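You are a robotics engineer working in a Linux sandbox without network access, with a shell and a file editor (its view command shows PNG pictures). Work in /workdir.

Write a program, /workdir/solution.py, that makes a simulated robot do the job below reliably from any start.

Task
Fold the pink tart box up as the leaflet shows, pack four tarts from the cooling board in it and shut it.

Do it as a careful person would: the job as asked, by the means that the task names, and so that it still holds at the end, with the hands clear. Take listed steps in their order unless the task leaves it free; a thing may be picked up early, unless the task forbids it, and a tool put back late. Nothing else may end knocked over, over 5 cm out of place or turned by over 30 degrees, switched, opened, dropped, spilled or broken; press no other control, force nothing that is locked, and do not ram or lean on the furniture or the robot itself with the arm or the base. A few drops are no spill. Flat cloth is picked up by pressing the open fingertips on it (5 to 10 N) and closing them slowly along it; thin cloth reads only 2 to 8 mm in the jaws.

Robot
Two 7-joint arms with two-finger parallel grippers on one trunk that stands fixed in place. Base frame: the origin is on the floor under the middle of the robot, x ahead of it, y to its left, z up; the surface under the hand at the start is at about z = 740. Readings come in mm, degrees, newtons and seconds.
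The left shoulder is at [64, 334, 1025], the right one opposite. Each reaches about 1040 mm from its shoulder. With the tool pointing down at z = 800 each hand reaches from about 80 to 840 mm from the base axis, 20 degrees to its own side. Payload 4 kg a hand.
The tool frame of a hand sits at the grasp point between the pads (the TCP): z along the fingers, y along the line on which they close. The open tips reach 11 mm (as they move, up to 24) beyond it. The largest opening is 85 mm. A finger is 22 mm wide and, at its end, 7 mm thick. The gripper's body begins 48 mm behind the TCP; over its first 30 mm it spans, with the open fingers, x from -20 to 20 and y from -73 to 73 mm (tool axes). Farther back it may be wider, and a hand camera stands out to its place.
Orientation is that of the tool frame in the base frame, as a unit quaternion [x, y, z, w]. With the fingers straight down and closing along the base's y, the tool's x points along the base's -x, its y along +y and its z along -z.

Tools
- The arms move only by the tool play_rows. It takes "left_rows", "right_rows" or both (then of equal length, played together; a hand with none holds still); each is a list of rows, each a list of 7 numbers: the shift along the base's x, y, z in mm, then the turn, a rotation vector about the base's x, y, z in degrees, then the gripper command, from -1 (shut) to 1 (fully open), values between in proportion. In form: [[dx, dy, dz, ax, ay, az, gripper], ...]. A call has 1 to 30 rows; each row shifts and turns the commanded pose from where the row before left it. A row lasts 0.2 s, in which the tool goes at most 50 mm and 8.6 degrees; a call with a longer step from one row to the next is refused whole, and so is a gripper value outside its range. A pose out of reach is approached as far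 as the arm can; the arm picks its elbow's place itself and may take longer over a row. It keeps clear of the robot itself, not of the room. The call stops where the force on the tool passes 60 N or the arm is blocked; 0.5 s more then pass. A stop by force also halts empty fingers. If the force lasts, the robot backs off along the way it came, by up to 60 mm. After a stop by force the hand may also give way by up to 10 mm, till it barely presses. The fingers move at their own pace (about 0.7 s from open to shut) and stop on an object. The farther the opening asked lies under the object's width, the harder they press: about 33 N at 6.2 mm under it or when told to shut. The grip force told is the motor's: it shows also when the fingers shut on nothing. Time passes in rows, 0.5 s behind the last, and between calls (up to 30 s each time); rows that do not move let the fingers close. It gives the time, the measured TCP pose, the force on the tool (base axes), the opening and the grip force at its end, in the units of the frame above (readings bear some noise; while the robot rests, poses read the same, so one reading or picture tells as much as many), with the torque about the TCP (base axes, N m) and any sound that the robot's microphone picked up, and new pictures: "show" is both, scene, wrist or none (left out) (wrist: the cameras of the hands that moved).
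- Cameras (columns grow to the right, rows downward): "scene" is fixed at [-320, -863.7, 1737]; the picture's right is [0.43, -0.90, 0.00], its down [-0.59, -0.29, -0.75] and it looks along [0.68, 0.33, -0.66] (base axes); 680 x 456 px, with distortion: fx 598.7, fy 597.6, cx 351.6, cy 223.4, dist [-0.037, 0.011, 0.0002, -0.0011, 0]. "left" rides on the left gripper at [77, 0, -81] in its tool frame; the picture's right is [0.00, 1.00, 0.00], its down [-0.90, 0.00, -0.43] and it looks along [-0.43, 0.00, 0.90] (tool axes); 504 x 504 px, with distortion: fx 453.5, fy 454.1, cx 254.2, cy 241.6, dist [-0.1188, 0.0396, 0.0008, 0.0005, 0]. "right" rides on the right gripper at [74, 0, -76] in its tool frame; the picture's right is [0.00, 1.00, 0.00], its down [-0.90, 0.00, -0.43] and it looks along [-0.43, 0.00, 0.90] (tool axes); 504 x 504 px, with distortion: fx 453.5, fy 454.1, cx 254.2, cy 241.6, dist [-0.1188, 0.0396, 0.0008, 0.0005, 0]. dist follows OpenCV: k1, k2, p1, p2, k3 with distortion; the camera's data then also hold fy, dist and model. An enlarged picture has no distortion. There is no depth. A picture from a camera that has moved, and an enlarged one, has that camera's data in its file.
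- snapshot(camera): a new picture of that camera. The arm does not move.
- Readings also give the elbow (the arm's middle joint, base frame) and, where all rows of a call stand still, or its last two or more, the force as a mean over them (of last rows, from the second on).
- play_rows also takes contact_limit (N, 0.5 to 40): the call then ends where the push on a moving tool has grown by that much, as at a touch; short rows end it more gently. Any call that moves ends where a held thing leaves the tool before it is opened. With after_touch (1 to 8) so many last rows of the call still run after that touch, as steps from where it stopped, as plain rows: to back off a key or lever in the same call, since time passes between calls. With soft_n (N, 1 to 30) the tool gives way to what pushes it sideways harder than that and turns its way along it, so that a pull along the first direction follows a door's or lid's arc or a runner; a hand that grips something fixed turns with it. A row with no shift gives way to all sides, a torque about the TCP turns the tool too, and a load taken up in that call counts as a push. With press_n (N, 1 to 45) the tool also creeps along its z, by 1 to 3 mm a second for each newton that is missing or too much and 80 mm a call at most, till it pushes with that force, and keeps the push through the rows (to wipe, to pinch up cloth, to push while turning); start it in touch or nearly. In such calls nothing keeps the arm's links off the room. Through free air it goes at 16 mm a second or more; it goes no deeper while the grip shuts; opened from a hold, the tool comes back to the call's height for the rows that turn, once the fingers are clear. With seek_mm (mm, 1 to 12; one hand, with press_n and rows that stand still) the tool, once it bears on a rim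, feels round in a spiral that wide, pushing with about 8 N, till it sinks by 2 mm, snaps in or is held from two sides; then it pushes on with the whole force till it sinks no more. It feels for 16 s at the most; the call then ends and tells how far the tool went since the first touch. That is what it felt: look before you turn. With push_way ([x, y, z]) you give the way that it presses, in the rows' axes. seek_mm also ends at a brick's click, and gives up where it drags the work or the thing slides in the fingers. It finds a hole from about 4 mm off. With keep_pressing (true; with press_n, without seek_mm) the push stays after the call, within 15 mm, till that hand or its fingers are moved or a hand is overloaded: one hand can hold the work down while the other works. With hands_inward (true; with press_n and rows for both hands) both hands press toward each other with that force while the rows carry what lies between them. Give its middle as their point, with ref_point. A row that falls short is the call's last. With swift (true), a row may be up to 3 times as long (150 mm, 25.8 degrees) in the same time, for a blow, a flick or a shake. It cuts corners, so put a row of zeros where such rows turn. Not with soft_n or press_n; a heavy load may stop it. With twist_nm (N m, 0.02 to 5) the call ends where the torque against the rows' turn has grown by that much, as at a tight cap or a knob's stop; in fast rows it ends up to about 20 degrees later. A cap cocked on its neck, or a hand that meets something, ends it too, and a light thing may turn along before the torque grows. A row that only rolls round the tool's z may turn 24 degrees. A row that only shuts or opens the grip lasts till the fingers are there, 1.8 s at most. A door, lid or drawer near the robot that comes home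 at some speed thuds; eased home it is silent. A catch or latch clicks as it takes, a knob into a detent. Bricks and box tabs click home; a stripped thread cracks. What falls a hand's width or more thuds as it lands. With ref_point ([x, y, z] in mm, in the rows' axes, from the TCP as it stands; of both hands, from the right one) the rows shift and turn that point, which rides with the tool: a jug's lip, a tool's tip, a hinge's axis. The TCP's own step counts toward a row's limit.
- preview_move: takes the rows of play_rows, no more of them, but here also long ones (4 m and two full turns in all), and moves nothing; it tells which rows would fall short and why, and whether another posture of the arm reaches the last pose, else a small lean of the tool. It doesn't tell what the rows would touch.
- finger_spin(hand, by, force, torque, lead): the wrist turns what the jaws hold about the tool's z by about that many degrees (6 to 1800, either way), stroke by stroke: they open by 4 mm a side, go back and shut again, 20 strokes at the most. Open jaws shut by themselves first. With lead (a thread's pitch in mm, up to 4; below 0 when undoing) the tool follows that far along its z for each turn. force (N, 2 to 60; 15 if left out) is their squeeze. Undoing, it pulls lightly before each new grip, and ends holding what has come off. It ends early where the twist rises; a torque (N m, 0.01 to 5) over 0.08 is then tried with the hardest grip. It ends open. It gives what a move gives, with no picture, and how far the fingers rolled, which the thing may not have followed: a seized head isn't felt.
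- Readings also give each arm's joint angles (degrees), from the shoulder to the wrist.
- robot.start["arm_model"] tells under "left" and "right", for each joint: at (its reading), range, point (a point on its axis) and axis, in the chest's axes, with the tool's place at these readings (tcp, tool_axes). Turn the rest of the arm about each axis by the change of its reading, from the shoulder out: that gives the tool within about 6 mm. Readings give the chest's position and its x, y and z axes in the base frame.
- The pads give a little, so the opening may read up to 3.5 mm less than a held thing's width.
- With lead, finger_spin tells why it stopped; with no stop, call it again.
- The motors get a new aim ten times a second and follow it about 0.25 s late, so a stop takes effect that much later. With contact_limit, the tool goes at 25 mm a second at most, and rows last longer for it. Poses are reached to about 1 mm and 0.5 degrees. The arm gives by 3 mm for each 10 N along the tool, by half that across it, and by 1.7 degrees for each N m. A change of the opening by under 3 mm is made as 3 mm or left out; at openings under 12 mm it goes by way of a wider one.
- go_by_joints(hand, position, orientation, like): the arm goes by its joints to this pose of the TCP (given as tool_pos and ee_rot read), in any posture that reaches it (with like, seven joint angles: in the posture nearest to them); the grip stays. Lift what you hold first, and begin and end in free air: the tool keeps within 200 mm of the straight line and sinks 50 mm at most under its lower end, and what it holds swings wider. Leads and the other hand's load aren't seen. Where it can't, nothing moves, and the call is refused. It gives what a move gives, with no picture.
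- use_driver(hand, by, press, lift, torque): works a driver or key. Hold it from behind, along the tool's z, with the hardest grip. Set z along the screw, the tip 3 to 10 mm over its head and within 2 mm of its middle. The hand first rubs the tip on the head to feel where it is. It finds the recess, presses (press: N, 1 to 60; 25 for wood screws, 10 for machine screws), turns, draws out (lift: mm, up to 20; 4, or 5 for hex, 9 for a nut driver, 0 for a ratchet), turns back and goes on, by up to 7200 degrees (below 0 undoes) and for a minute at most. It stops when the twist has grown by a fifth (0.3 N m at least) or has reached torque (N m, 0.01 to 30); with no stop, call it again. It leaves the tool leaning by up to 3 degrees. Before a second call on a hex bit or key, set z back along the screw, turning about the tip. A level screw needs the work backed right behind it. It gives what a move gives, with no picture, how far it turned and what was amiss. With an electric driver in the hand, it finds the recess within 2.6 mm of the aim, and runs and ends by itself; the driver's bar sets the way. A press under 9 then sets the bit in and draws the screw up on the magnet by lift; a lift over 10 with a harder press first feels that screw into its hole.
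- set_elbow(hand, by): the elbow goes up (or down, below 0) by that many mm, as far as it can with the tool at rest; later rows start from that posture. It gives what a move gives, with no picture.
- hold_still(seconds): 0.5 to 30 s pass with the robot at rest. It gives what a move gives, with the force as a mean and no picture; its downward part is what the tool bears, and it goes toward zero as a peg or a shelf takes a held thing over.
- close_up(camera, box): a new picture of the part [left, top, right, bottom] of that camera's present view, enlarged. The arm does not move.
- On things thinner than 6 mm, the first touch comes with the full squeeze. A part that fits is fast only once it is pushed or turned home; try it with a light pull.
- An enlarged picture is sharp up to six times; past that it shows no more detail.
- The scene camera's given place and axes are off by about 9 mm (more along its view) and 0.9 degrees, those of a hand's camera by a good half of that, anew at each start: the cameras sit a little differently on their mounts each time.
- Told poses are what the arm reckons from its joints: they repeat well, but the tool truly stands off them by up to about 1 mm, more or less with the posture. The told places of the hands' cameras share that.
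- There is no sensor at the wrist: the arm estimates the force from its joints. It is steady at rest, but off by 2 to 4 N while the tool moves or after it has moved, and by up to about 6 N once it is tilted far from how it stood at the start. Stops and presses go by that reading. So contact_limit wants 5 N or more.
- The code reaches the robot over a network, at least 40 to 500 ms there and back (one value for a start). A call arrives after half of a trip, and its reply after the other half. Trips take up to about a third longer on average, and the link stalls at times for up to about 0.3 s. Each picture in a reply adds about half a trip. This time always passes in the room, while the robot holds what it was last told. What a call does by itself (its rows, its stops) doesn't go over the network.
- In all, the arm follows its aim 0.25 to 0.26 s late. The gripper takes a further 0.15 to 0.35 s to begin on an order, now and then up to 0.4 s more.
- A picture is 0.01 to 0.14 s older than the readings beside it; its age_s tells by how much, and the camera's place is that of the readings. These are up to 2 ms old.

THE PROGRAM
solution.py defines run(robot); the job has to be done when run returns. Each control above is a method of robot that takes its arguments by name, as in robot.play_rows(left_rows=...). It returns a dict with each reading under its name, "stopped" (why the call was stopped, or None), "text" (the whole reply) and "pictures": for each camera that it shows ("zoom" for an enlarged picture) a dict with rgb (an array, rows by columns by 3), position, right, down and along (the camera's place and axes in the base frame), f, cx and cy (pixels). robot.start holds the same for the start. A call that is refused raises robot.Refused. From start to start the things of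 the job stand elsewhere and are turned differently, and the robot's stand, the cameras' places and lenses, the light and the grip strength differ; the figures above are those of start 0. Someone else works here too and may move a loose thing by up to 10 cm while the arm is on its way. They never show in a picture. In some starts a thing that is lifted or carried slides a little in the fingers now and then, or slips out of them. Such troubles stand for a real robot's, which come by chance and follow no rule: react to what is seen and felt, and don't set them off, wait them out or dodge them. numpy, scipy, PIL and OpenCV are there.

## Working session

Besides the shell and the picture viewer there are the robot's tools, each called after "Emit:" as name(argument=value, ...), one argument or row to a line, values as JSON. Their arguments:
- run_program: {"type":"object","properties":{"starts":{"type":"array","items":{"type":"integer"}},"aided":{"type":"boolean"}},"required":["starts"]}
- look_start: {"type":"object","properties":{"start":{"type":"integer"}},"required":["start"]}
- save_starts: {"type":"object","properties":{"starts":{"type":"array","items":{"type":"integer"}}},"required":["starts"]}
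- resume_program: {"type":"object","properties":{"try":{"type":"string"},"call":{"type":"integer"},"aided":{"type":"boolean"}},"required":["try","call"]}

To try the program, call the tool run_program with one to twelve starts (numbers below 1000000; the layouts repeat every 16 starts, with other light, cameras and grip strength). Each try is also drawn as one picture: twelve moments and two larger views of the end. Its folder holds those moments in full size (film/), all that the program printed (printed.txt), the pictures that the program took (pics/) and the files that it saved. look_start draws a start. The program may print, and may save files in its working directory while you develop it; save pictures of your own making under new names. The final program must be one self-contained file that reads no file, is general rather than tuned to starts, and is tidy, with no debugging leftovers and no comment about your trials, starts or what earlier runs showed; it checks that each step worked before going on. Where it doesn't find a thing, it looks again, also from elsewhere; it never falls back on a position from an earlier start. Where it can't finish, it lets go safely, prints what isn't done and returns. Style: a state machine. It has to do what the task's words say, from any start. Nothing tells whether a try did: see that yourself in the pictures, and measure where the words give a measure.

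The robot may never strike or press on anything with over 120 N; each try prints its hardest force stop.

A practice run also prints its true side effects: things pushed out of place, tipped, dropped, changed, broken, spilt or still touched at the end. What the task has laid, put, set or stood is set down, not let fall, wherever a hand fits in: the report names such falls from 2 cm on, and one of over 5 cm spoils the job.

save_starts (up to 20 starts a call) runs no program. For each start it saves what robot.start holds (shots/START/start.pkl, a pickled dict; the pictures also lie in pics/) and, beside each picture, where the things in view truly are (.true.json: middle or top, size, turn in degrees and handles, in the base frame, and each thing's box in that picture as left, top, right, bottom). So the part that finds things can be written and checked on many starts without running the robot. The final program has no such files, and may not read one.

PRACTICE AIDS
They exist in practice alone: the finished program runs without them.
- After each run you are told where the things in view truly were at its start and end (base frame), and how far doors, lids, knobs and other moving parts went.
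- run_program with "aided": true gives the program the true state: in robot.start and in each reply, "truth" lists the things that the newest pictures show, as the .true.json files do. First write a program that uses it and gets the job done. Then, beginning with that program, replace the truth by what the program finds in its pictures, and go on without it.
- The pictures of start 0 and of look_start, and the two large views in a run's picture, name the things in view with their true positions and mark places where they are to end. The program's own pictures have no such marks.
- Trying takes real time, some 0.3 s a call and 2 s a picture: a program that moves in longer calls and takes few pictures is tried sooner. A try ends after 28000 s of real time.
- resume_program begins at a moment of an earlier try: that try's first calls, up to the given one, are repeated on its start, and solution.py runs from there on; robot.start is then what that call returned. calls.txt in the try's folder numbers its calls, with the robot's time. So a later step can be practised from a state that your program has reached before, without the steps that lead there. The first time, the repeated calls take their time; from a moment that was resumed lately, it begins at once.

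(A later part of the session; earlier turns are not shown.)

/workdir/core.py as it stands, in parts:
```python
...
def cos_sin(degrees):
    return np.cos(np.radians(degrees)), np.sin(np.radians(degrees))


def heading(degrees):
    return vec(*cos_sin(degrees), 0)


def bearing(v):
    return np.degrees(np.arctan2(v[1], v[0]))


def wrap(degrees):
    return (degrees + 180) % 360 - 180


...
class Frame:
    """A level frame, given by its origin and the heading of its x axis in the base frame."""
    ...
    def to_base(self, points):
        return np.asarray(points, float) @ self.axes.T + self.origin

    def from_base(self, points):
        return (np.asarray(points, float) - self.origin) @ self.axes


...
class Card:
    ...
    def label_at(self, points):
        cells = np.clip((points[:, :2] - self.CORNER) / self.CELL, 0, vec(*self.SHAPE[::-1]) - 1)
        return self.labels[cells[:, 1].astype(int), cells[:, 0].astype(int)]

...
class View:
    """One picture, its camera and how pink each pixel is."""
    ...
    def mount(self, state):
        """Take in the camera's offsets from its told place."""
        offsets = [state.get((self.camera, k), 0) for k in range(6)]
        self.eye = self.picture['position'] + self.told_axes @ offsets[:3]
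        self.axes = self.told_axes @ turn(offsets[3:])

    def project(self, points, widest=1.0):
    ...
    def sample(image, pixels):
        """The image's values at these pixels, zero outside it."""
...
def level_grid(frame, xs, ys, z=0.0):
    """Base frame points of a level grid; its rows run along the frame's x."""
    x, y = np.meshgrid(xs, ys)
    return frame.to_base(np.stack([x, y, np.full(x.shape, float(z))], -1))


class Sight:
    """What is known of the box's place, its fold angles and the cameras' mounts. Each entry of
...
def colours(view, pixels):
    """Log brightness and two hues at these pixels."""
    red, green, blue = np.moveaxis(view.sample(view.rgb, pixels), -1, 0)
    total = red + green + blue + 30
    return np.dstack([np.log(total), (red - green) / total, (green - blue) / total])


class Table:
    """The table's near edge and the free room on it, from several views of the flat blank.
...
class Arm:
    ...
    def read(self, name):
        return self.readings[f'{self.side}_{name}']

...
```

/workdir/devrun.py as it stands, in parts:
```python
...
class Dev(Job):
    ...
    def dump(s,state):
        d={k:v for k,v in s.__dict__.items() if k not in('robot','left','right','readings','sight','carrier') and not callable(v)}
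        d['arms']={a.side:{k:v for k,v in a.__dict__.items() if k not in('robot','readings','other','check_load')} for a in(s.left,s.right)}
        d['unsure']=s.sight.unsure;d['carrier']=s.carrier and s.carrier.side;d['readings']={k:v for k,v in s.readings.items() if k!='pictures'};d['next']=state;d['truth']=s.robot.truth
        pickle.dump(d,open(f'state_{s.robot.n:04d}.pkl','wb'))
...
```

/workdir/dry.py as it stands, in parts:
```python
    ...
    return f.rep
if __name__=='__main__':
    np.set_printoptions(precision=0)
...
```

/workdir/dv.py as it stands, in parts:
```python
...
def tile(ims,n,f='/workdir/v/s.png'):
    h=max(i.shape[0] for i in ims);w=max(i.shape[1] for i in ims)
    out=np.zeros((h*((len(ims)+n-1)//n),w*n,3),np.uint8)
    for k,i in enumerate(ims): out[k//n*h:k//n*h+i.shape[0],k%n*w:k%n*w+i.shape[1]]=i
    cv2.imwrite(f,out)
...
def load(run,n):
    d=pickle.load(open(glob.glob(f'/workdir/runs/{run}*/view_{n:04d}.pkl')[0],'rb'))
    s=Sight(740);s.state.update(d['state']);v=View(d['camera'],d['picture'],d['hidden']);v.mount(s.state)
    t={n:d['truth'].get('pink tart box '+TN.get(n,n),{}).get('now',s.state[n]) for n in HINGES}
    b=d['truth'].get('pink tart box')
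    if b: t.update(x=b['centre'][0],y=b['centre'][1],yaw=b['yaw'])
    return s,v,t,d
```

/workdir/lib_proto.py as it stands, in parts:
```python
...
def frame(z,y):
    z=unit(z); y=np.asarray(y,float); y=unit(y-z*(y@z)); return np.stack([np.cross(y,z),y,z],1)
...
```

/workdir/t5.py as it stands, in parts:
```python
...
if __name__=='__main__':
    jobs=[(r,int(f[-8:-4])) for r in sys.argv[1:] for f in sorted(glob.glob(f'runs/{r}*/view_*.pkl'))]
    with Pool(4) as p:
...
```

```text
truly, parts that move: pink tart box lid turns from 90 (shut) to 0 (open) degrees: 0 at the start, -2.5 to 93.3 on the way, 93.3 at the end; pink tart box right lid wing turns from 90 (shut) to 0 (open) degrees: 0 at the start, 0 to 160.1 on the way, 93.9 at the end; pink tart box lid flap turns from 90 (shut) to 0 (open) degrees: 0 at the start, 0 to 106 on the way, 86.2 at the end; pink tart box back wall turns from 90 (shut) to 0 (open) degrees: -0 at the start, -0 to 90.6 on the way, 87.1 at the end; pink tart box right back ear turns from 90 (shut) to 0 (open) degrees: 0 at the start, -62.8 to 154 on the way, 89.4 at the end; pink tart box left lid wing turns from 90 (shut) to 0 (open) degrees: 0 at the start, 0 to 163.2 on the way, 95.8 at the end; pink tart box left back ear turns from 90 (shut) to 0 (open) degrees: 0 at the start, -66.7 to 158.3 on the way, 89.3 at the end; pink tart box right side turns from 90 (shut) to 0 (open) degrees: 0 at the start, 0 to 156 on the way, 90.2 at the end
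end c527 t1011 real 765s err[0.1, -2.5, 0.4] 0.3 FW86/89 WT80/83 BW90/87 LID89/93 LBE93/89 LW98/96 | FW89 WT83 IW96 BW87 LID93 FL86 LS90 LBE89 LFE90 LW96 RS90 RBE89 RFE90 RW94

start 79: the program ran to its end; ended at 993 s after 536 calls; force stops 0; side effects: none; picture: runs/084_start79/film.png
truly, at the start (base frame, mm): pink tart box middle [663.0, 34.0, 741.0], turned -178.0 degrees; tart middle [734.0, 330.0, 759.0], turned 117.0 degrees; pink tart box inside top [663.0, 32.0, 743.0], turned -178.0 degrees; tart middle [570.0, 358.0, 759.0], turned -169.0 degrees; tart middle [816.0, 316.0, 759.0], turned 80.0 degrees; tart middle [652.0, 344.0, 759.0], turned 154.0 degrees; cooling board middle [692.0, 337.0, 745.0], turned 80.0 degrees; spindle cap middle [450.0, 590.0, 748.0], turned 0.0 degrees; juice strainer middle [370.0, 585.0, 753.0], turned 0.0 degrees; pink tart box right back ear middle [569.0, -73.0, 741.0], turned to 0.0 degrees (shut 90.0, open 0.0); pink tart box inner wall middle [656.0, 186.0, 741.0], turned to 0.0 degrees (shut 90.0, open 0.0); pink tart box right front ear middle [560.0, 135.0, 741.0], turned to -0.0 degrees (shut 90.0, open 0.0); pink tart box right lid wing middle [583.0, -174.0, 741.0], turned to 0.0 degrees (shut 90.0, open 0.0); pink tart box right side middle [565.0, 29.0, 741.0], turned to 0.0 degrees (shut 90.0, open 0.0); pink tart box wall top middle [657.0, 162.0, 741.0], turned to 0.0 degrees (shut 90.0, open 0.0); pink tart box front wall middle [658.0, 137.0, 741.0], turned to -0.0 degrees (shut 90.0, open 0.0)
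truly, at the end (base frame, mm): pink tart box inside top [593.0, 29.0, 743.0], turned -179.0 degrees; pink tart box right side middle [516.0, 29.0, 763.0], turned to 90.2 degrees (shut 90.0, open 0.0); pink tart box right lid wing middle [522.0, 25.0, 767.0], turned to 93.9 degrees (shut 90.0, open 0.0); pink tart box wall top middle [591.0, 110.0, 785.0], turned to 80.8 degrees (shut 90.0, open 0.0); pink tart box lid flap middle [591.0, 101.0, 766.0], turned to 86.0 degrees (shut 90.0, open 0.0); pink tart box inner wall middle [591.0, 106.0, 764.0], turned to 98.1 degrees (shut 90.0, open 0.0); pink tart box front wall middle [590.0, 113.0, 763.0], turned to 89.4 degrees (shut 90.0, open 0.0); pink tart box right back ear middle [543.0, -49.0, 763.0], turned to 89.4 degrees (shut 90.0, open 0.0); pink tart box lid middle [593.0, 24.0, 784.0], turned to 93.5 degrees (shut 90.0, open 0.0); crate end middle [720.0, -314.0, 810.0], turned -90.0 degrees; pink tart box back wall middle [595.0, -52.0, 763.0], turned to 87.1 degrees (shut 90.0, open 0.0); crate end middle [720.0, -352.0, 810.0], turned -90.0 degrees; pink tart box left back ear middle [647.0, -46.0, 763.0], turned to 89.4 degrees (shut 90.0, open 0.0); cross divider middle [720.0, -390.0, 781.0], turned -90.0 degrees; pink tart box left lid wing middle [663.0, 28.0, 767.0], turned to 94.4 degrees (shut 90.0, open 0.0); pink tart box left side middle [669.0, 33.0, 763.0], turned to 90.3 degrees (shut 90.0, open 0.0)
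truly, parts that move: pink tart box right back ear turns from 90 (shut) to 0 (open) degrees: 0 at the start, -59.4 to 156.4 on the way, 89.4 at the end; pink tart box inner wall turns from 90 (shut) to 0 (open) degrees: 0 at the start, 0 to 113.6 on the way, 98.1 at the end; pink tart box right front ear turns from 90 (shut) to 0 (open) degrees: -0 at the start, -59.4 to 146.1 on the way, 89.6 at the end; pink tart box right lid wing turns from 90 (shut) to 0 (open) degrees: 0 at the start, 0 to 159.4 on the way, 93.9 at the end; pink tart box right side turns from 90 (shut) to 0 (open) degrees: 0 at the start, 0 to 154.9 on the way, 90.2 at the end; pink tart box wall top turns from 90 (shut) to 0 (open) degrees: 0 at the start, 0 to 98.2 on the way, 80.8 at the end; pink tart box front wall turns from 90 (shut) to 0 (open) degrees: -0 at the start, -0 to 90.7 on the way, 89.4 at the end; pink tart box back wall turns from 90 (shut) to 0 (open) degrees: -0 at the start, -0 to 90.6 on the way, 87.1 at the end
end c536 t993 real 829s err[-1.0, -1.2, 0.7] -0.7  | FW89 WT81 IW98 BW87 LID94 FL86 LS90 LBE89 LFE90 LW94 RS90 RBE89 RFE90 RW94
```

```bash
cd /workdir && sed -n '/^class Table/,/^def find_tarts/p' src/b_sight.py; cat src/d_push.py; grep "^==\|FAIL" runs/084_start71/log.txt
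```

```text
class Table:
    """The table's near edge and the free room on it, from several views of the flat blank.

    Only what lies in the table's plane stays in place from view to view. The frame has its origin
    on the edge and its x axis pointing off the table.
    """

    CELL = 2.0
    SPAN = np.arange(-500, 500.1, CELL)

    def __init__(self, sight, views):
        middle = sight.box.to_base((0, 55, 0))
        self.ground = Frame(middle, bearing(-middle))
        grid = level_grid(self.ground, self.SPAN, self.SPAN)
        card = sight.card.label_at(sight.box.from_base(grid).reshape(-1, 3)).reshape(grid.shape[:2])
        away = cv2.distanceTransform((card == 0).astype(np.uint8), cv2.DIST_L2, 5) * self.CELL
        pictures, valid = [], []
        for view in views:
            view.mount(sight.state)
            pixels = view.project(grid)
            pictures.append(colours(view, pixels))
            valid.append(cv2.erode(view.sample(view.clear, pixels), np.ones((5, 5))) > 0.99)
        pictures, valid = np.array(pictures), np.array(valid) & (away > 7)
        beside = valid & (away < 30)
        pictures -= np.median(pictures[beside], 0)
        hue = np.linalg.norm(pictures[..., 1:], axis=-1)
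        plain = np.exp(-(hue / 0.035) ** 2 - (pictures[..., 0] / 0.45) ** 2)
        plain = np.where(valid, plain, 0).sum(0) / np.maximum(valid.sum(0), 1)
        self.frame = self.find_edge(pictures, valid, plain)
        coloured = np.where(valid, hue > 0.06, True).all(0) & valid.any(0)
        coloured &= self.frame.from_base(grid)[..., 0] < -5
        coloured = cv2.morphologyEx(coloured.astype(np.uint8), cv2.MORPH_OPEN, np.ones((4, 4)))
        self.room = np.minimum(cv2.distanceTransform(1 - coloured, cv2.DIST_L2, 5) * self.CELL, 500)

    def find_edge(self, pictures, valid, plain):
        pictures = [cv2.GaussianBlur(picture * (1, 4, 4), (0, 0), 1.0) for picture in pictures]
        down, right = np.array([np.gradient(picture, axis=(0, 1)) for picture in pictures]).swapaxes(0, 1)
        steps = np.sqrt((down ** 2 + right ** 2).sum(-1))
        steps = np.where(valid, steps, np.inf).min(0)
        rows, columns = np.nonzero((valid.sum(0) >= 2) & (steps > 0.015))
        twice = ((right + 1j * down) ** 2).sum(-1)[:, rows, columns]
        facing = np.angle((twice / (np.abs(twice) + 1e-4) * valid[:, rows, columns]).sum(0)) / 2
        inner = np.stack([columns - 5 * np.cos(facing), rows - 5 * np.sin(facing)], 1)
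        strength = np.tanh(steps[rows, columns] / 0.06) * View.sample(plain.astype(np.float32), inner)
        points = np.stack([self.SPAN[columns], self.SPAN[rows]], 1)
        lines = []
        for angle in np.arange(-65, 65, 0.5):
            offsets = points @ cos_sin(angle)
            weights = strength * np.cos(facing - np.radians(angle)) ** 16 * (offsets > 15)
            votes = np.convolve(np.bincount(np.abs(offsets / 2).astype(int), weights, 3), (1, 2, 1), 'same')
            near = weights * steps[rows, columns] * (np.abs(offsets - 2 * votes.argmax() - 1) < 5)
            lines.append((votes.max(), angle, near))
        self.support, angle, weights = max(lines, key=lambda line: line[0], default=(0, 0, 0))
        if self.support < 60:
            raise Failure("the table's edge was not found")
        centre = np.average(points, 0, weights)
        normal = np.linalg.eigh(np.cov(points.T, aweights=weights))[1][:, 0]
        normal *= np.sign(normal @ cos_sin(angle))
        return Frame(self.ground.to_base((*centre, 0)), self.ground.yaw + bearing(normal))

    def room_at(self, points):
        """Distance from points of the table's frame to the nearest thing on the table."""
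        local = self.ground.from_base(self.frame.to_base(points))[..., :2]
        cells = np.clip(np.round((local - self.SPAN[0]) / self.CELL), 0, len(self.SPAN) - 1)
        return self.room[cells[..., 1].astype(int), cells[..., 0].astype(int)]


def find_tarts(view, centre, radius, cell=1.5):


# --------------------------------------------------------------------------------- pushing

OVERHANG_EDGE = 40.0
Push = namedtuple('Push', 'start direction length axes result')


class Pusher:
    """Plans fingertip pushes that bring the box to where its right side overhangs the table.

    Places are (x, y, yaw in radians) of the box's friction centre in the table's frame. The
    fingertip is taken to stick to the card, and the table's friction to resist turning as if it
    acted at the radius of gyration.
    """

    CENTRE, GYRATION = 55j, 135.0
    RUN_UP, STEP, STEPS = 12.0, 3.0, 40

    def __init__(self, sight, table, arm):
        self.table, self.arm = table, arm
        middle = table.frame.from_base(sight.box.to_base((0, self.CENTRE.imag, 0)))
        self.place = complex(*middle[:2]), np.radians(wrap(sight.box.yaw - table.frame.yaw))
        points = sight.card.edge_points(Card.placements(sight.state), np.arange(len(sight.card.owner)))[0]
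        hull = cv2.convexHull(sight.box.from_base(points)[:, :2].astype(np.float32))[:, 0]
        hull = hull[:, 0] + 1j * hull[:, 1] - self.CENTRE
        run = np.r_[0, np.cumsum(np.abs(np.roll(hull, -1) - hull))]
        self.rim = np.interp(np.arange(0, run[-1], 30), run, np.r_[hull, hull[0]])
        self.handles = self.list_handles(sight.state)
        self.goal = self.choose_goal()

    def choose_goal(self):
        """A place along the edge with room round the box, not too near either shoulder."""
        shifts = np.arange(-150, 151, 5)
        middles = (self.place[0].imag + shifts) * 1j - OVERHANG_EDGE
        merit = np.minimum(self.room(middles[:, None] + self.rim).min(1), 25) - 0.1 * np.abs(shifts)
        for arm, enough in ((self.arm, 430), (self.arm.other, 570)):
            shoulder = complex(*self.table.frame.from_base(arm.shoulder)[:2])
            merit += 0.5 * np.minimum(np.abs(middles - self.CENTRE - shoulder), enough)
        return middles[merit.argmax()].imag

    @staticmethod
    def list_handles(state):
        """Where the box can be pushed as it is folded now: point, inward direction and height."""
        handles = []
        for side, sign in (('left', -1), ('right', 1)):
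            if state[side + ' side'] < 20:
                handles += [(sign * 119 + 1j * y, -sign, 0) for y in (-100, -55, -15, 20, 55, 95)]
            else:
                x = 78 + 44 * max(cos_sin(state[side + ' side'])[0], 0)
                handles += [(sign * x + 1j * y, -sign, 44) for y in (-60, -20, 20, 60)]
            if state['back wall'] < 10:
                flat = state[side + ' wing'] < 20
                handles += [(sign * (107 if flat else 74) + 1j * y, -sign, 0 if flat else 35)
                            for y in (185, 242)]
        if state['front wall'] < 10:
            handles += [(x - 175j, 1j, 0) for x in (-42, 42)] + [(-172.5j, 1j, 0)]
        elif state['inner wall'] > 70:
            handles += [(x - 83j, 1j, 44) for x in (-50, 0, 50)]
        if state['back wall'] < 10 and state['flap'] < 20:
            handles += [(x + 313j, -1j, 0) for x in (-35, 35)]
        return handles

    def room(self, points):
        return self.table.room_at(np.stack([points.real, points.imag, 0 * points.real], -1))

    def miss(self, middle, yaw):
        astray = np.maximum(np.abs(middle.imag - self.goal) - 8, 0)
        return np.sqrt((middle.real + OVERHANG_EDGE) ** 2 + (160 * yaw) ** 2 + (0.7 * astray) ** 2)

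    def outcomes(self, middle, yaw, points, normals, directions, step):
        """Places after each step of each push from each place, and which of them are safe."""
        spin = np.exp(1j * yaw)[:, None]
        way, first = directions * spin, middle[:, None] + self.rim * spin
        landing = middle[:, None] + points * spin - way * (self.RUN_UP + 11)
        safe = self.room(landing) > np.where(points.imag > 80, 70, 17)
        first_room = self.room(first).min(1)[:, None] - 1.5
        deepest = np.minimum(first.real.min(1), -190)[:, None] - 12
        middle, yaw, start = middle[:, None], yaw[:, None], yaw[:, None]
        track = []
        for pushed in np.arange(step, self.STEP * self.STEPS + 1, step):
            least_room = np.minimum(first_room, 5 + 0.2 * pushed)
            lever = points * np.exp(1j * yaw)
            inertia, moment = self.GYRATION ** 2 + np.abs(lever) ** 2, lever.conj() * way
            slide = (self.GYRATION ** 2 * way + moment.real * lever) / inertia
            middle, yaw = middle + slide * step, yaw + moment.imag / inertia * step
            rim = middle[..., None] + self.rim * np.exp(1j * yaw)[..., None]
            safe = (safe & (np.abs(np.angle(slide / normals / np.exp(1j * yaw))) < np.radians(40))
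                    & (np.abs(yaw - start) < np.radians(25)) & (rim.real.min(-1) > deepest)
                    & ((middle.real < -25) | (slide.real < 0)) & (self.room(rim).min(-1) > least_room)
                    & ((landing.real < -20) | ((middle + lever).real > 18)))
            track.append((middle, yaw, safe))
        return (np.stack(part, -1) for part in zip(*track))

    def tool_for(self, point, direction):
        """Axes with which the arm can make this push, or None. Behind the box the tool leans
        forward, to keep the camera off what stands there."""
        ends = [vec(spot.real, spot.imag, 0) for spot in (point - 25 * direction, point + 40 * direction)]
        ahead = np.degrees(np.angle(direction))
        trailing = abs(wrap(ahead - self.arm.homeward(self.table.frame, ends[0]))) < 90
        for tilt in (0, 15, 25, 35)[int(direction.real > 0.5):3 + int(trailing)]:
            axes = tool(tilt, ahead, ahead + 180 * trailing)
            poses = [Pose(end - lowest_point(axes) + UP * z, axes) for end in ends for z in (0, 60)]
            if self.arm.strain(self.table.frame, poses) == 0:
                return axes
        return None

    def plan(self):
        """The first of the two pushes that together come nearest to the goal."""
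        middle, yaw = self.place
        spin, options = np.exp(1j * yaw), []
        for (point, normal, height), slant in itertools.product(self.handles, (-25, 0, 25)):
            point, direction = point - self.CENTRE, normal * np.exp(1j * np.radians(slant))
            axes = self.tool_for(middle + point * spin, direction * spin)
            if axes is not None:
                options.append((point, normal, direction, height, axes, abs(slant)))
        if not options:
            raise Failure('the box is out of reach')
        *pushes, heights, tools, slants = (np.array(part) for part in zip(*options))
        middles, yaws, safe = (part[0] for part in self.outcomes(
            np.array([middle]), np.array([yaw]), *pushes, self.STEP))
        misses = np.where(safe, self.miss(middles, yaws), np.inf)
        costs = misses.copy()
        which, when = np.nonzero(safe & (np.arange(self.STEPS) % 4 == 3))
        if len(which):
            *places, fine = self.outcomes(middles[which, when], yaws[which, when], *pushes, 2 * self.STEP)
            later = np.where(fine, self.miss(*places), np.inf).min((1, 2))
            costs[which, when] = np.minimum(costs[which, when], later + 4 + 0.12 * misses[which, when])
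        costs += 0.03 * slants[:, None]
        best, steps = np.unravel_index(costs.argmin(), costs.shape)
        if not safe[best, steps]:
            raise Failure('no push is free')
        point, _, direction, height, axes, _ = options[best]
        slant = np.angle(direction / options[best][1])
        front = 11 * (axes[2, 2] < -0.999) + max(height, 2) * np.hypot(*axes[:2, 2]) / -axes[2, 2]
        start = middle + (point - direction * (self.RUN_UP + front + 8 * abs(np.tan(slant)))) * spin
        origin = middles[best, steps] - self.CENTRE * np.exp(1j * yaws[best, steps])
        return Push(vec(start.real, start.imag, 0), heading(np.degrees(np.angle(direction * spin))),
                    self.RUN_UP + (steps + 1) * self.STEP, axes,
                    (vec(origin.real, origin.imag, 0), np.degrees(yaws[best, steps])))
== c0 t0 find_box err[636.0, -464.0, 0.0] 134.0   | 
== c2 t5 survey err[7.7, 14.6, 0.0] 2.0   | 
== c27 t49 place_box err[-0.2, -0.4, 1.0] 0.2  edge 138,344 | 
== c68 t134 calibrate err[0.0, 0.5, 1.0] -0.3  edge 40,35 | 
== c81 t158 fold_right_side err[0.1, 0.3, 1.0] -0.3  edge 40,36 | 
FAILURE fold_right_side the finger could not get under the right side
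== c101 t188 fold_right_side err[0.3, 0.6, 1.0] -0.4  edge 40,36 | 
FAILURE fold_right_side the finger could not get under the right side
== c121 t222 fold_right_side err[0.1, 1.0, 1.0] -0.3 RBE-4/0 RFE-10/0 edge 40,35 | 
FAILURE fold_right_side the finger could not get under the right side
== c141 t256 fold_right_side err[0.2, 0.4, 1.0] -0.3 RBE-31/0 RFE-4/0 edge 40,35 | 
FAILURE fold_right_side the left arm stopped: stopped in row 2 (left hand): the force on the tool passed its limit at 60 N (the readings are from after the stop); the commanded pose is now the measured one
```

View /workdir/runs/084_start71/film.png

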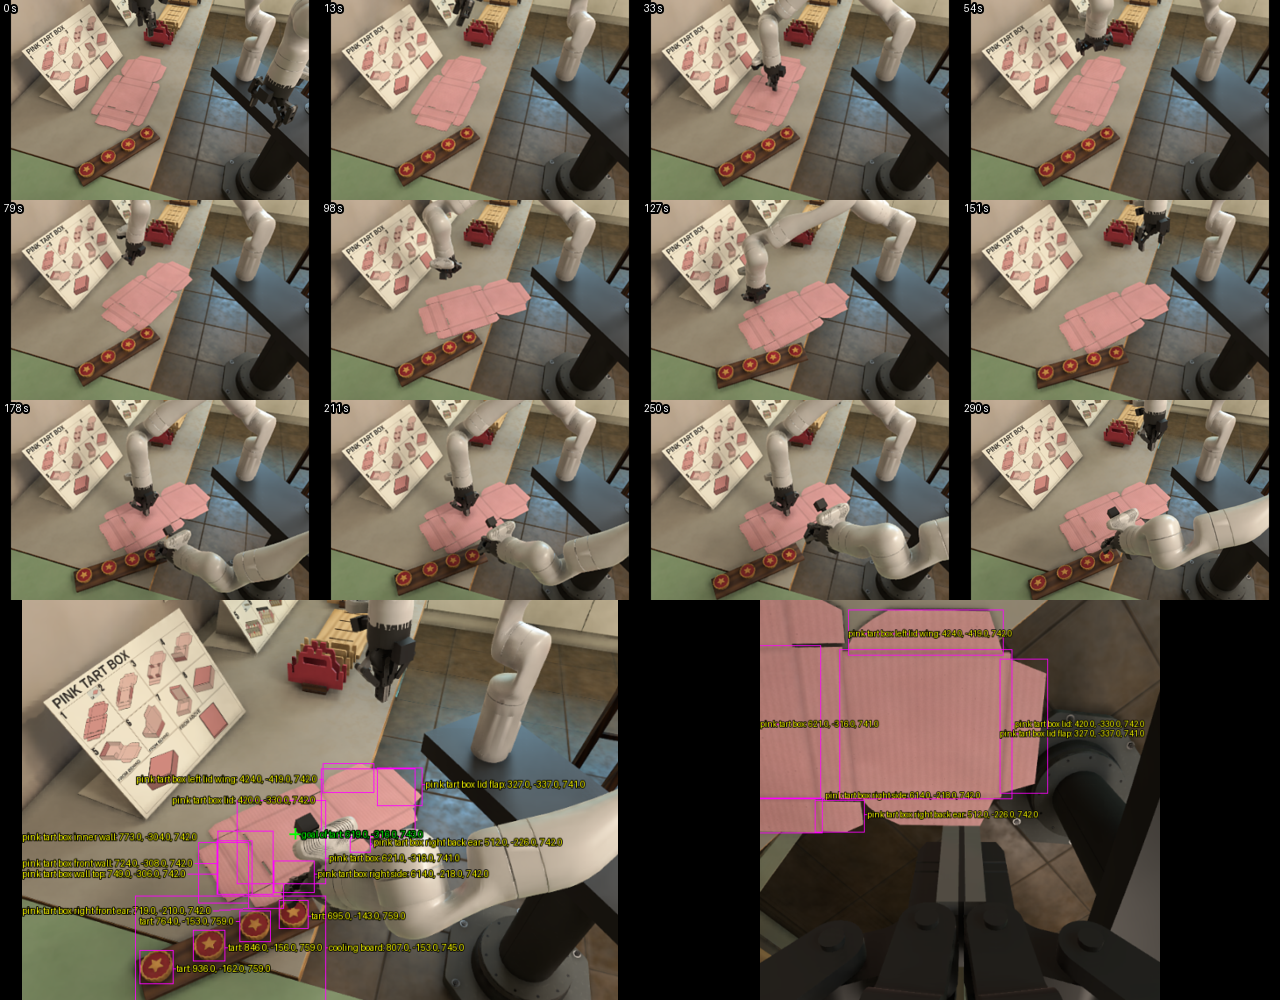

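```bash
cd /workdir && sed -n '1,/^class Sight/p' src/b_sight.py | sed -n '/^class View/,$p'; grep -n "def colours" -A12 src/*.py; grep -n "def level_grid" -A8 src/*.py; ls t_*.py t[0-9]*.py; ls runs/084_start71 | grep view_00 | head -12; cat dv.py
```

```text
class View:
    """One picture, its camera and how pink each pixel is."""

    def __init__(self, camera, picture, hidden=()):
        self.camera, self.picture = camera, picture
        self.told_axes = np.array([picture[key] for key in ('right', 'down', 'along')], float).T
        self.eye, self.axes = vec(*picture['position']), self.told_axes
        self.rgb = cv2.GaussianBlur(np.asarray(picture['rgb'], np.float32), (0, 0), 0.7)
        red, green, blue = cv2.split(self.rgb)
        total = red + green + blue + 30
        tint = (red + blue - 2 * green) / total
        counts, steps = np.histogram(tint[total > 150], 24, (-0.06, 0.045))
        neutral = float(steps[np.convolve(counts, (1, 2, 1), 'same').argmax()] + 0.002)
        self.pinkness = (tint - neutral) * total
        self.pink = np.clip((tint - neutral - 0.02) / 0.05, 0, 1)
        self.clear = np.zeros(total.shape, np.float32)
        self.clear[4:-4, 4:-4] = 1
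        for corners in hidden:
            pixels = self.project(corners, 25)
            if (pixels != OFF_PICTURE).all():
                cv2.fillConvexPoly(self.clear, cv2.convexHull(np.round(pixels).astype(np.int32)), 0)
        self.evidence = (2 * self.pink - 1) * self.clear

    def mount(self, state):
        """Take in the camera's offsets from its told place."""
        offsets = [state.get((self.camera, k), 0) for k in range(6)]
        self.eye = self.picture['position'] + self.told_axes @ offsets[:3]
        self.axes = self.told_axes @ turn(offsets[3:])

    def project(self, points, widest=1.0):
        local = (points - self.eye) @ self.axes
        flat = local[..., :2] / np.maximum(local[..., 2:], 1e-3)
        x, y = flat[..., 0], flat[..., 1]
        k1, k2, p1, p2, k3 = self.picture.get('dist', np.zeros(5))
        r2 = np.minimum(x * x + y * y, 1.0)
        scale = 1 + r2 * (k1 + r2 * (k2 + r2 * k3))
        u = x * scale + 2 * p1 * x * y + p2 * (r2 + 2 * x * x)
        v = y * scale + 2 * p2 * x * y + p1 * (r2 + 2 * y * y)
        pixels = np.stack([self.picture['f'] * u + self.picture['cx'],
                           self.picture.get('fy', self.picture['f']) * v + self.picture['cy']], -1)
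        return np.where((x * x + y * y < widest)[..., None], pixels, OFF_PICTURE)

    @staticmethod
    def sample(image, pixels):
        """The image's values at these pixels, zero outside it."""
        if pixels.size == 0:
            return np.zeros(pixels.shape[:-1] + image.shape[2:])
        grid = pixels.astype(np.float32)
        values = cv2.remap(image, grid if grid.ndim == 3 else grid[None], None, cv2.INTER_LINEAR)
        return values if grid.ndim == 3 else values[0]


def level_grid(frame, xs, ys, z=0.0):
    """Base frame points of a level grid; its rows run along the frame's x."""
    x, y = np.meshgrid(xs, ys)
    return frame.to_base(np.stack([x, y, np.full(x.shape, float(z))], -1))


class Sight:
src/b_sight.py:275:def colours(view, pixels):
src/b_sight.py-276-    """Log brightness and two hues at these pixels."""
src/b_sight.py-277-    red, green, blue = np.moveaxis(view.sample(view.rgb, pixels), -1, 0)
src/b_sight.py-278-    total = red + green + blue + 30
src/b_sight.py-279-    return np.dstack([np.log(total), (red - green) / total, (green - blue) / total])
src/b_sight.py-280-
src/b_sight.py-281-
src/b_sight.py-282-class Table:
src/b_sight.py-283-    """The table's near edge and the free room on it, from several views of the flat blank.
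src/b_sight.py-284-
src/b_sight.py-285-    Only what lies in the table's plane stays in place from view to view. The frame has its origin
src/b_sight.py-286-    on the edge and its x axis pointing off the table.
src/b_sight.py-287-    """
src/b_sight.py:136:def level_grid(frame, xs, ys, z=0.0):
src/b_sight.py-137-    """Base frame points of a level grid; its rows run along the frame's x."""
src/b_sight.py-138-    x, y = np.meshgrid(xs, ys)
src/b_sight.py-139-    return frame.to_base(np.stack([x, y, np.full(x.shape, float(z))], -1))
src/b_sight.py-140-
src/b_sight.py-141-
src/b_sight.py-142-class Sight:
src/b_sight.py-143-    """What is known of the box's place, its fold angles and the cameras' mounts. Each entry of
src/b_sight.py-144-    unsure gives ranges of angles for hinges that have to be searched for together."""
t1.py
t2.py
t3.py
t4.py
t5.py
t6.py
t7.py
t_c.py
t_g.py
t_held.py
t_o.py
t_s.py
t_s2.py
t_v.py
view_0002.pkl
view_0005.pkl
view_0019.pkl
view_0022.pkl
view_0024.pkl
view_0027.pkl
view_0030.pkl
view_0038.pkl
view_0046.pkl
view_0054.pkl
view_0060.pkl
view_0068.pkl
import glob,pickle,sys,json
src=''.join(open(f).read() for f in sorted(glob.glob('/workdir/src/[a-z]_*.py')))
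import os
if not os.path.exists('/workdir/core.py') or open('/workdir/core.py').read()!=src:
    open(f'/workdir/core.{os.getpid()}','w').write(src);os.replace(f'/workdir/core.{os.getpid()}','/workdir/core.py')
from core import *
np.set_printoptions(precision=2,suppress=True,linewidth=180)
def overlay(sight,view,scale=2):
    view.mount(sight.state)
    im=cv2.resize(np.asarray(view.picture['rgb'])[...,::-1],None,fx=scale,fy=scale,interpolation=cv2.INTER_CUBIC).copy()
    im[cv2.resize(view.clear,None,fx=scale,fy=scale)<0.5]//=2
    c,px,n=sight.card.contours(Card.placements(sight.state),view,np.arange(len(sight.card.owner)))
    for p in px: cv2.circle(im,tuple(np.round(((p+0.5)*scale-0.5)*8).astype(int)),10,(0,255,0),-1,cv2.LINE_AA,3)
    return im
def tile(ims,n,f='/workdir/v/s.png'):
    h=max(i.shape[0] for i in ims);w=max(i.shape[1] for i in ims)
    out=np.zeros((h*((len(ims)+n-1)//n),w*n,3),np.uint8)
    for k,i in enumerate(ims): out[k//n*h:k//n*h+i.shape[0],k%n*w:k%n*w+i.shape[1]]=i
    cv2.imwrite(f,out)
TN={'flap':'lid flap','left wing':'left lid wing','right wing':'right lid wing'}
def load(run,n):
    d=pickle.load(open(glob.glob(f'/workdir/runs/{run}*/view_{n:04d}.pkl')[0],'rb'))
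    s=Sight(740);s.state.update(d['state']);v=View(d['camera'],d['picture'],d['hidden']);v.mount(s.state)
    t={n:d['truth'].get('pink tart box '+TN.get(n,n),{}).get('now',s.state[n]) for n in HINGES}
    b=d['truth'].get('pink tart box')
    if b: t.update(x=b['centre'][0],y=b['centre'][1],yaw=b['yaw'])
    return s,v,t,d
```

```bash
cd /workdir && cat > t_edge.py <<'E'
from dv import *
import re,collections
def cases():
    out=[]
    for f in sorted(glob.glob('runs/*_start*/log.txt')):
        d=os.path.dirname(f);L=open(f).read()
        m=re.search(r'== c(\d+) t\d+ place_box',L)
        if not m or '== c0 ' not in L: continue
        n=int(m[1]);vs=sorted(int(x[-8:-4]) for x in glob.glob(d+'/view_*.pkl'))
        vs=[v for v in vs if v<=n][-5:]
        if len(vs)<5 or not os.path.exists(f'{d}/state_{n:04d}.pkl'): continue
        out.append((d.split('/')[1],n,vs))
    return out
def get(c):
    run,n,vs=c;st=pickle.load(open(f'runs/{run}/state_{n:04d}.pkl','rb'))
    s=Sight(740);s.state.update(st['state']);views=[]
    for v in vs:
        d=pickle.load(open(f'runs/{run}/view_{v:04d}.pkl','rb'));views.append(View(d['camera'],d['picture'],d['hidden']));views[-1].mount(s.state)
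    return s,views,st['table']
def line(t): 
    n=t.frame.axes[:,0];return round(t.frame.yaw%360,1),round(-t.frame.origin@n,1)
if __name__=='__main__':
    by=collections.defaultdict(list)
    for c in cases():
        try: s,v,t=get(c)
        except Exception as e: print(c,e);continue
        by[int(c[0].split('start')[1])%16].append((c[0],*line(t),round(t.support)))
    for k in sorted(by): print(k,' '.join('%s:%.1f/%.0f/%d'%(a.replace('_start','_'),b,c,d) for a,b,c,d in by[k]))
E
python t_edge.py
```

```text
0 048_0:135.1/551/980 049_0:135.1/552/984 053_0:135.1/551/985 066_16:134.9/551/862 072_32:134.9/551/925 080_48:135.0/551/913 084_64:134.7/551/781
1 048_1:134.9/550/610 066_17:134.9/552/616 072_33:135.0/551/548 080_49:135.0/550/590
2 048_2:180.0/501/764 049_2:180.1/502/747 053_2:180.1/502/738 054_2:180.0/502/776 056_2:180.1/502/791 065_18:180.1/501/798 066_34:180.0/502/769 080_50:180.0/502/825 084_66:180.1/501/852
3 054_3:135.4/500/246 065_19:135.2/501/210 072_35:135.0/501/309 080_51:135.2/501/296 084_67:135.3/501/382
4 045_4:135.0/501/434 066_20:134.9/501/540 072_36:134.9/502/466 080_52:135.1/501/528 084_68:134.8/500/590
5 061_5:135.1/501/736 066_21:135.0/500/809 072_37:134.9/501/853 080_53:135.2/502/852
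6 061_6:135.0/551/417 066_22:135.0/551/329 072_38:135.0/551/416 084_70:135.0/550/404
7 049_7:134.9/551/278 053_7:134.9/551/268 054_7:134.8/551/257 056_7:134.9/551/280 061_7:134.9/551/281 066_23:135.1/551/275 072_39:134.9/552/241 080_55:135.0/552/374 084_71:95.4/334/243
8 061_8:135.0/502/234 065_24:135.0/502/523 072_40:135.3/501/343
9 048_9:134.9/551/338 049_9:135.0/551/338 066_25:135.0/550/286 072_41:135.0/550/258 084_73:135.0/551/301
10 061_10:135.0/501/416 065_26:135.0/502/538 066_42:134.9/501/422 080_58:134.9/502/462
11 065_27:134.8/501/879 072_43:134.9/500/974 084_75:135.0/501/944
12 065_28:134.9/552/357 072_44:135.0/550/397 084_76:134.9/551/446
13 065_29:134.9/501/378 066_45:135.0/501/379 080_61:135.1/502/295 084_77:135.0/501/317
14 056_14:135.0/502/382 066_30:134.9/502/443 072_46:134.9/501/359 084_78:135.0/502/437
15 053_15:180.0/500/807 054_15:180.0/500/767 056_15:180.0/500/783 061_15:179.9/500/799 065_31:180.0/501/756 066_47:180.2/501/755 080_63:180.0/502/709 084_79:180.1/501/810
```

```bash
cd /workdir && cat > t_edge2.py <<'E'
from t_edge import *
c=[c for c in cases() if c[0]==sys.argv[1]][0]
s,views,t=get(c)
grid=level_grid(t.ground,t.SPAN,t.SPAN)
ims=[]
for v in views:
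    px=v.project(grid);im=v.sample(v.rgb,px)*v.sample(v.clear,px)[...,None];ims.append(np.clip(im*1.3,0,255).astype(np.uint8)[...,::-1])
ims.append(np.repeat((np.minimum(t.room,60)*4).astype(np.uint8)[...,None],3,2))
tile(ims,3)
E
python t_edge2.py 084_start71
```

```text
(no output)
```

View /workdir/v/s.png

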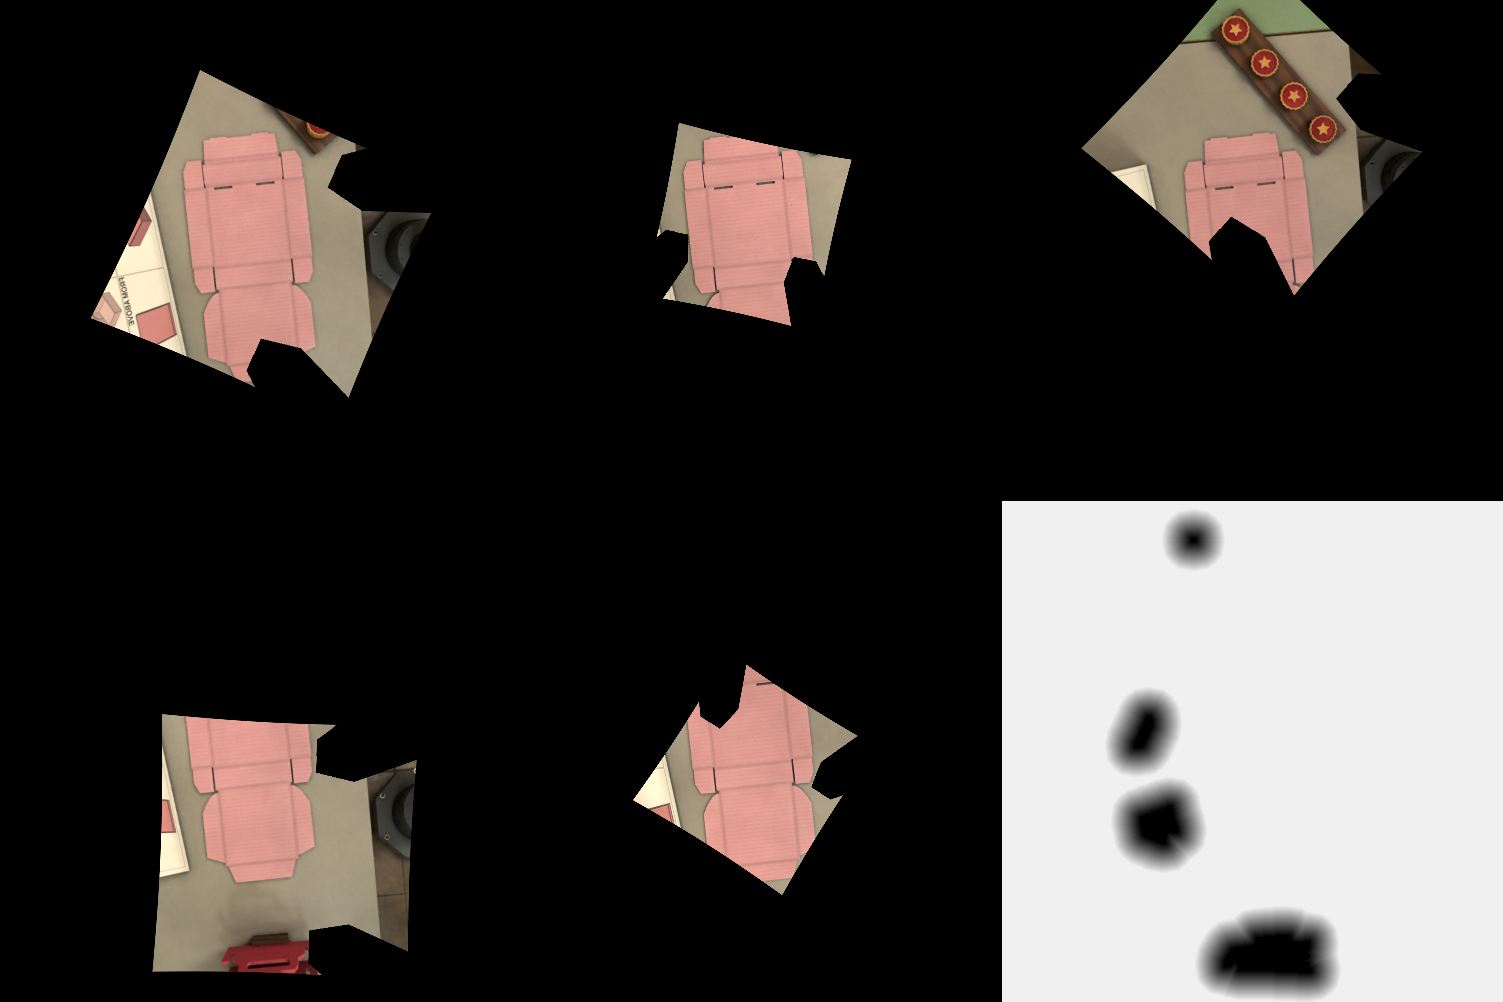

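```bash
cd /workdir && cat > t_edge3.py <<'E'
from t_edge import *
import multiprocessing as mp
TRUE={0:551,1:551,6:551,7:551,9:551,12:551}
def maps(sight,views):
    CELL=2.0;SPAN=Table.SPAN
    middle = sight.box.to_base((0, 55, 0))
    ground = Frame(middle, bearing(-middle))
    grid = level_grid(ground, SPAN, SPAN)
    card = sight.card.label_at(sight.box.from_base(grid).reshape(-1, 3)).reshape(grid.shape[:2])
    away = cv2.distanceTransform((card == 0).astype(np.uint8), cv2.DIST_L2, 5) * CELL
    pictures, valid = [], []
    for view in views:
        pixels = view.project(grid)
        pictures.append(colours(view, pixels))
        valid.append(cv2.erode(view.sample(view.clear, pixels), np.ones((5, 5))) > 0.99)
    pictures, valid = np.array(pictures), np.array(valid) & (away > 7)
    beside = valid & (away < 30)
    pictures -= np.median(pictures[beside], 0)
    hue = np.linalg.norm(pictures[..., 1:], axis=-1)
    plain = np.exp(-(hue / 0.035) ** 2 - (pictures[..., 0] / 0.45) ** 2)
    plain = np.where(valid, plain, 0).sum(0) / np.maximum(valid.sum(0), 1)
    return ground,pictures,valid,plain
def score(ground,pictures,valid,plain,single,pen):
    SPAN=Table.SPAN
    pictures = [cv2.GaussianBlur(picture * (1, 4, 4), (0, 0), 1.0) for picture in pictures]
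    down, right = np.array([np.gradient(picture, axis=(0, 1)) for picture in pictures]).swapaxes(0, 1)
    allsteps = np.sqrt((down ** 2 + right ** 2).sum(-1))
    steps = np.where(valid, allsteps, np.inf).min(0)
    count=valid.sum(0)
    rows, columns = np.nonzero((count >= 1) & (steps > 0.015))
    twice = ((right + 1j * down) ** 2).sum(-1)[:, rows, columns]
    facing = np.angle((twice / (np.abs(twice) + 1e-4) * valid[:, rows, columns]).sum(0)) / 2
    inner = np.stack([columns - 5 * np.cos(facing), rows - 5 * np.sin(facing)], 1)
    strength = np.tanh(steps[rows, columns] / 0.06) * View.sample(plain.astype(np.float32), inner)*np.where(count[rows,columns]>1,1,single)
    points = np.stack([SPAN[columns], SPAN[rows]], 1)
    bare=(plain>0.6)&(np.where(valid,allsteps,0).max(0)<0.03)
    bare=cv2.erode(bare.astype(np.uint8),np.ones((5,5)))
    br,bc=np.nonzero(bare[::2,::2]);bp=np.stack([SPAN[2*bc],SPAN[2*br]],1)
    A=np.arange(-65,65,0.5);V=[];B=[]
    for angle in A:
        offsets = points @ cos_sin(angle)
        weights = strength * np.cos(facing - np.radians(angle)) ** 16 * (offsets > 15)
        V.append(np.convolve(np.bincount(np.abs(offsets / 2).astype(int), weights, 360), (1, 2, 1), 'same'))
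        o=np.bincount(np.clip(bp@cos_sin(angle)/2,0,None).astype(int),minlength=360);B.append(np.cumsum(o[::-1])[::-1]/len(bp))
    return A,np.array(V),np.array(B)
def one(c):
    s,views,t=get(c);k=int(c[0].split('start')[1])%16
    yaw,d=(180,501) if k in(2,15) else (135,TRUE.get(k,501))
    m=maps(s,views);g=m[0];n=heading(yaw);a0=wrap(yaw-g.yaw);o0=-d-g.origin@n
    out=[]
    for single in(0,0.5,1):
        A,V,B=score(*m,single,0)
        near=(np.abs(A[:,None]-a0)<6)&(np.abs(np.arange(360)*2+1-o0)<30);exact=(np.abs(A[:,None]-a0)<1.1)&(np.abs(np.arange(360)*2+1-o0)<4)
        i=np.unravel_index((V*exact).argmax(),V.shape);j=np.unravel_index((V*~near).argmax(),V.shape)
        W=V*np.exp(-B/0.03)
        out.append((V[i],V[j],B[i],B[j],W[i],(W*~near).max(),(V*near).max()-V[i]))
    return c[0],out
if __name__=='__main__':
    with mp.Pool(8) as p: R=p.map(one,cases())
    pickle.dump(R,open('/tmp/edge.pkl','wb'))
    for k in range(3):
        X=np.array([r[1][k] for r in R]);rat=X[:,1]/X[:,0];r2=X[:,5]/X[:,4]
        print('single',k/2,'min support',X[:,0].min(),'worst ratios',np.sort(rat)[-6:],'with pen',np.sort(r2)[-6:],'max beyond',np.sort(X[:,2])[-6:],'inexact',X[:,6].max())
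        for i in np.argsort(-r2)[:3]: print('   ',R[i][0],X[i])
E
nproc; time python t_edge3.py
```

```text
2multiprocessing.pool.RemoteTraceback: 
"""
Traceback (most recent call last):
  File "/workdir/t_edge3.py", line 52, in one
    A,V,B=score(*m,single,0)
          ~~~~~^^^^^^^^^^^^^
  File "/workdir/t_edge3.py", line 34, in score
    strength = np.tanh(steps[rows, columns] / 0.06) * View.sample(plain.astype(np.float32), inner)*np.where(count[rows,columns]>1,1,single)
                                                      ~~~~~~~~~~~^^^^^^^^^^^^^^^^^^^^^^^^^^^^^^^^^
  File "/workdir/core.py", line 271, in sample
    values = cv2.remap(image, grid if grid.ndim == 3 else grid[None], None, cv2.INTER_LINEAR)
cv2.error: OpenCV(4.12.0) /io/opencv/modules/imgproc/src/imgwarp.cpp:1713: error: (-215:Assertion failed) dst.cols < SHRT_MAX && dst.rows < SHRT_MAX && src.cols < SHRT_MAX && src.rows < SHRT_MAX in function 'remap'

"""

The above exception was the direct cause of the following exception:

Traceback (most recent call last):
  File "/workdir/t_edge3.py", line 59, in <module>
    with mp.Pool(8) as p: R=p.map(one,cases())
                            ~~~~~^^^^^^^^^^^^^
cv2.error: OpenCV(4.12.0) /io/opencv/modules/imgproc/src/imgwarp.cpp:1713: error: (-215:Assertion failed) dst.cols < SHRT_MAX && dst.rows < SHRT_MAX && src.cols < SHRT_MAX && src.rows < SHRT_MAX in function 'remap'


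real	0m34.616s
user	0m50.273s
sys	0m16.242s
```

```bash
cd /workdir && python - <<'E'
s=open('t_edge3.py').read()
s=s.replace("View.sample(plain.astype(np.float32), inner)","plain[tuple(np.clip(np.round(inner[:,::-1]),0,500).astype(int).T)]").replace("mp.Pool(8)","mp.Pool(2)")
open('t_edge3.py','w').write(s)
E
time OMP_NUM_THREADS=1 python t_edge3.py
```

```text
single 0.0 min support 210.47684749140666 worst ratios [0.59 0.67 0.72 0.86 0.92 1.13] with pen [0.44 0.44 0.45 0.46 0.48 0.49] max beyond [0. 0. 0. 0. 0. 0.] inexact 0.0
    065_start19 [210.48 141.5    0.     0.01 210.48 104.05   0.  ]
    084_start71 [216.58 243.69   0.     0.09 216.58 103.41   0.  ]
    072_start41 [258.29 131.19   0.     0.01 246.53 114.44   0.  ]
single 0.5 min support 379.6615935907847 worst ratios [0.4  0.4  0.45 0.45 0.51 0.52] with pen [0.3  0.31 0.31 0.31 0.37 0.39] max beyond [0. 0. 0. 0. 0. 0.] inexact 0.0
    066_start25 [392.88 158.62   0.     0.   358.51 139.86   0.  ]
    072_start41 [379.66 147.33   0.     0.   362.38 132.67   0.  ]
    072_start44 [465.73 145.1    0.     0.   456.56 142.24   0.  ]
single 1.0 min support 477.13619072205427 worst ratios [0.39 0.39 0.39 0.39 0.42 0.46] with pen [0.3  0.3  0.31 0.34 0.34 0.36] max beyond [0. 0. 0. 0. 0. 0.] inexact 0.0
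    066_start25 [500.32 184.78   0.     0.   456.55 162.93   0.  ]
    072_start41 [501.03 172.68   0.     0.   478.23 162.91   0.  ]
    072_start44 [532.59 180.04   0.     0.   522.1  176.5    0.  ]
real	1m47.146s
user	2m53.314s
sys	0m22.020s
```

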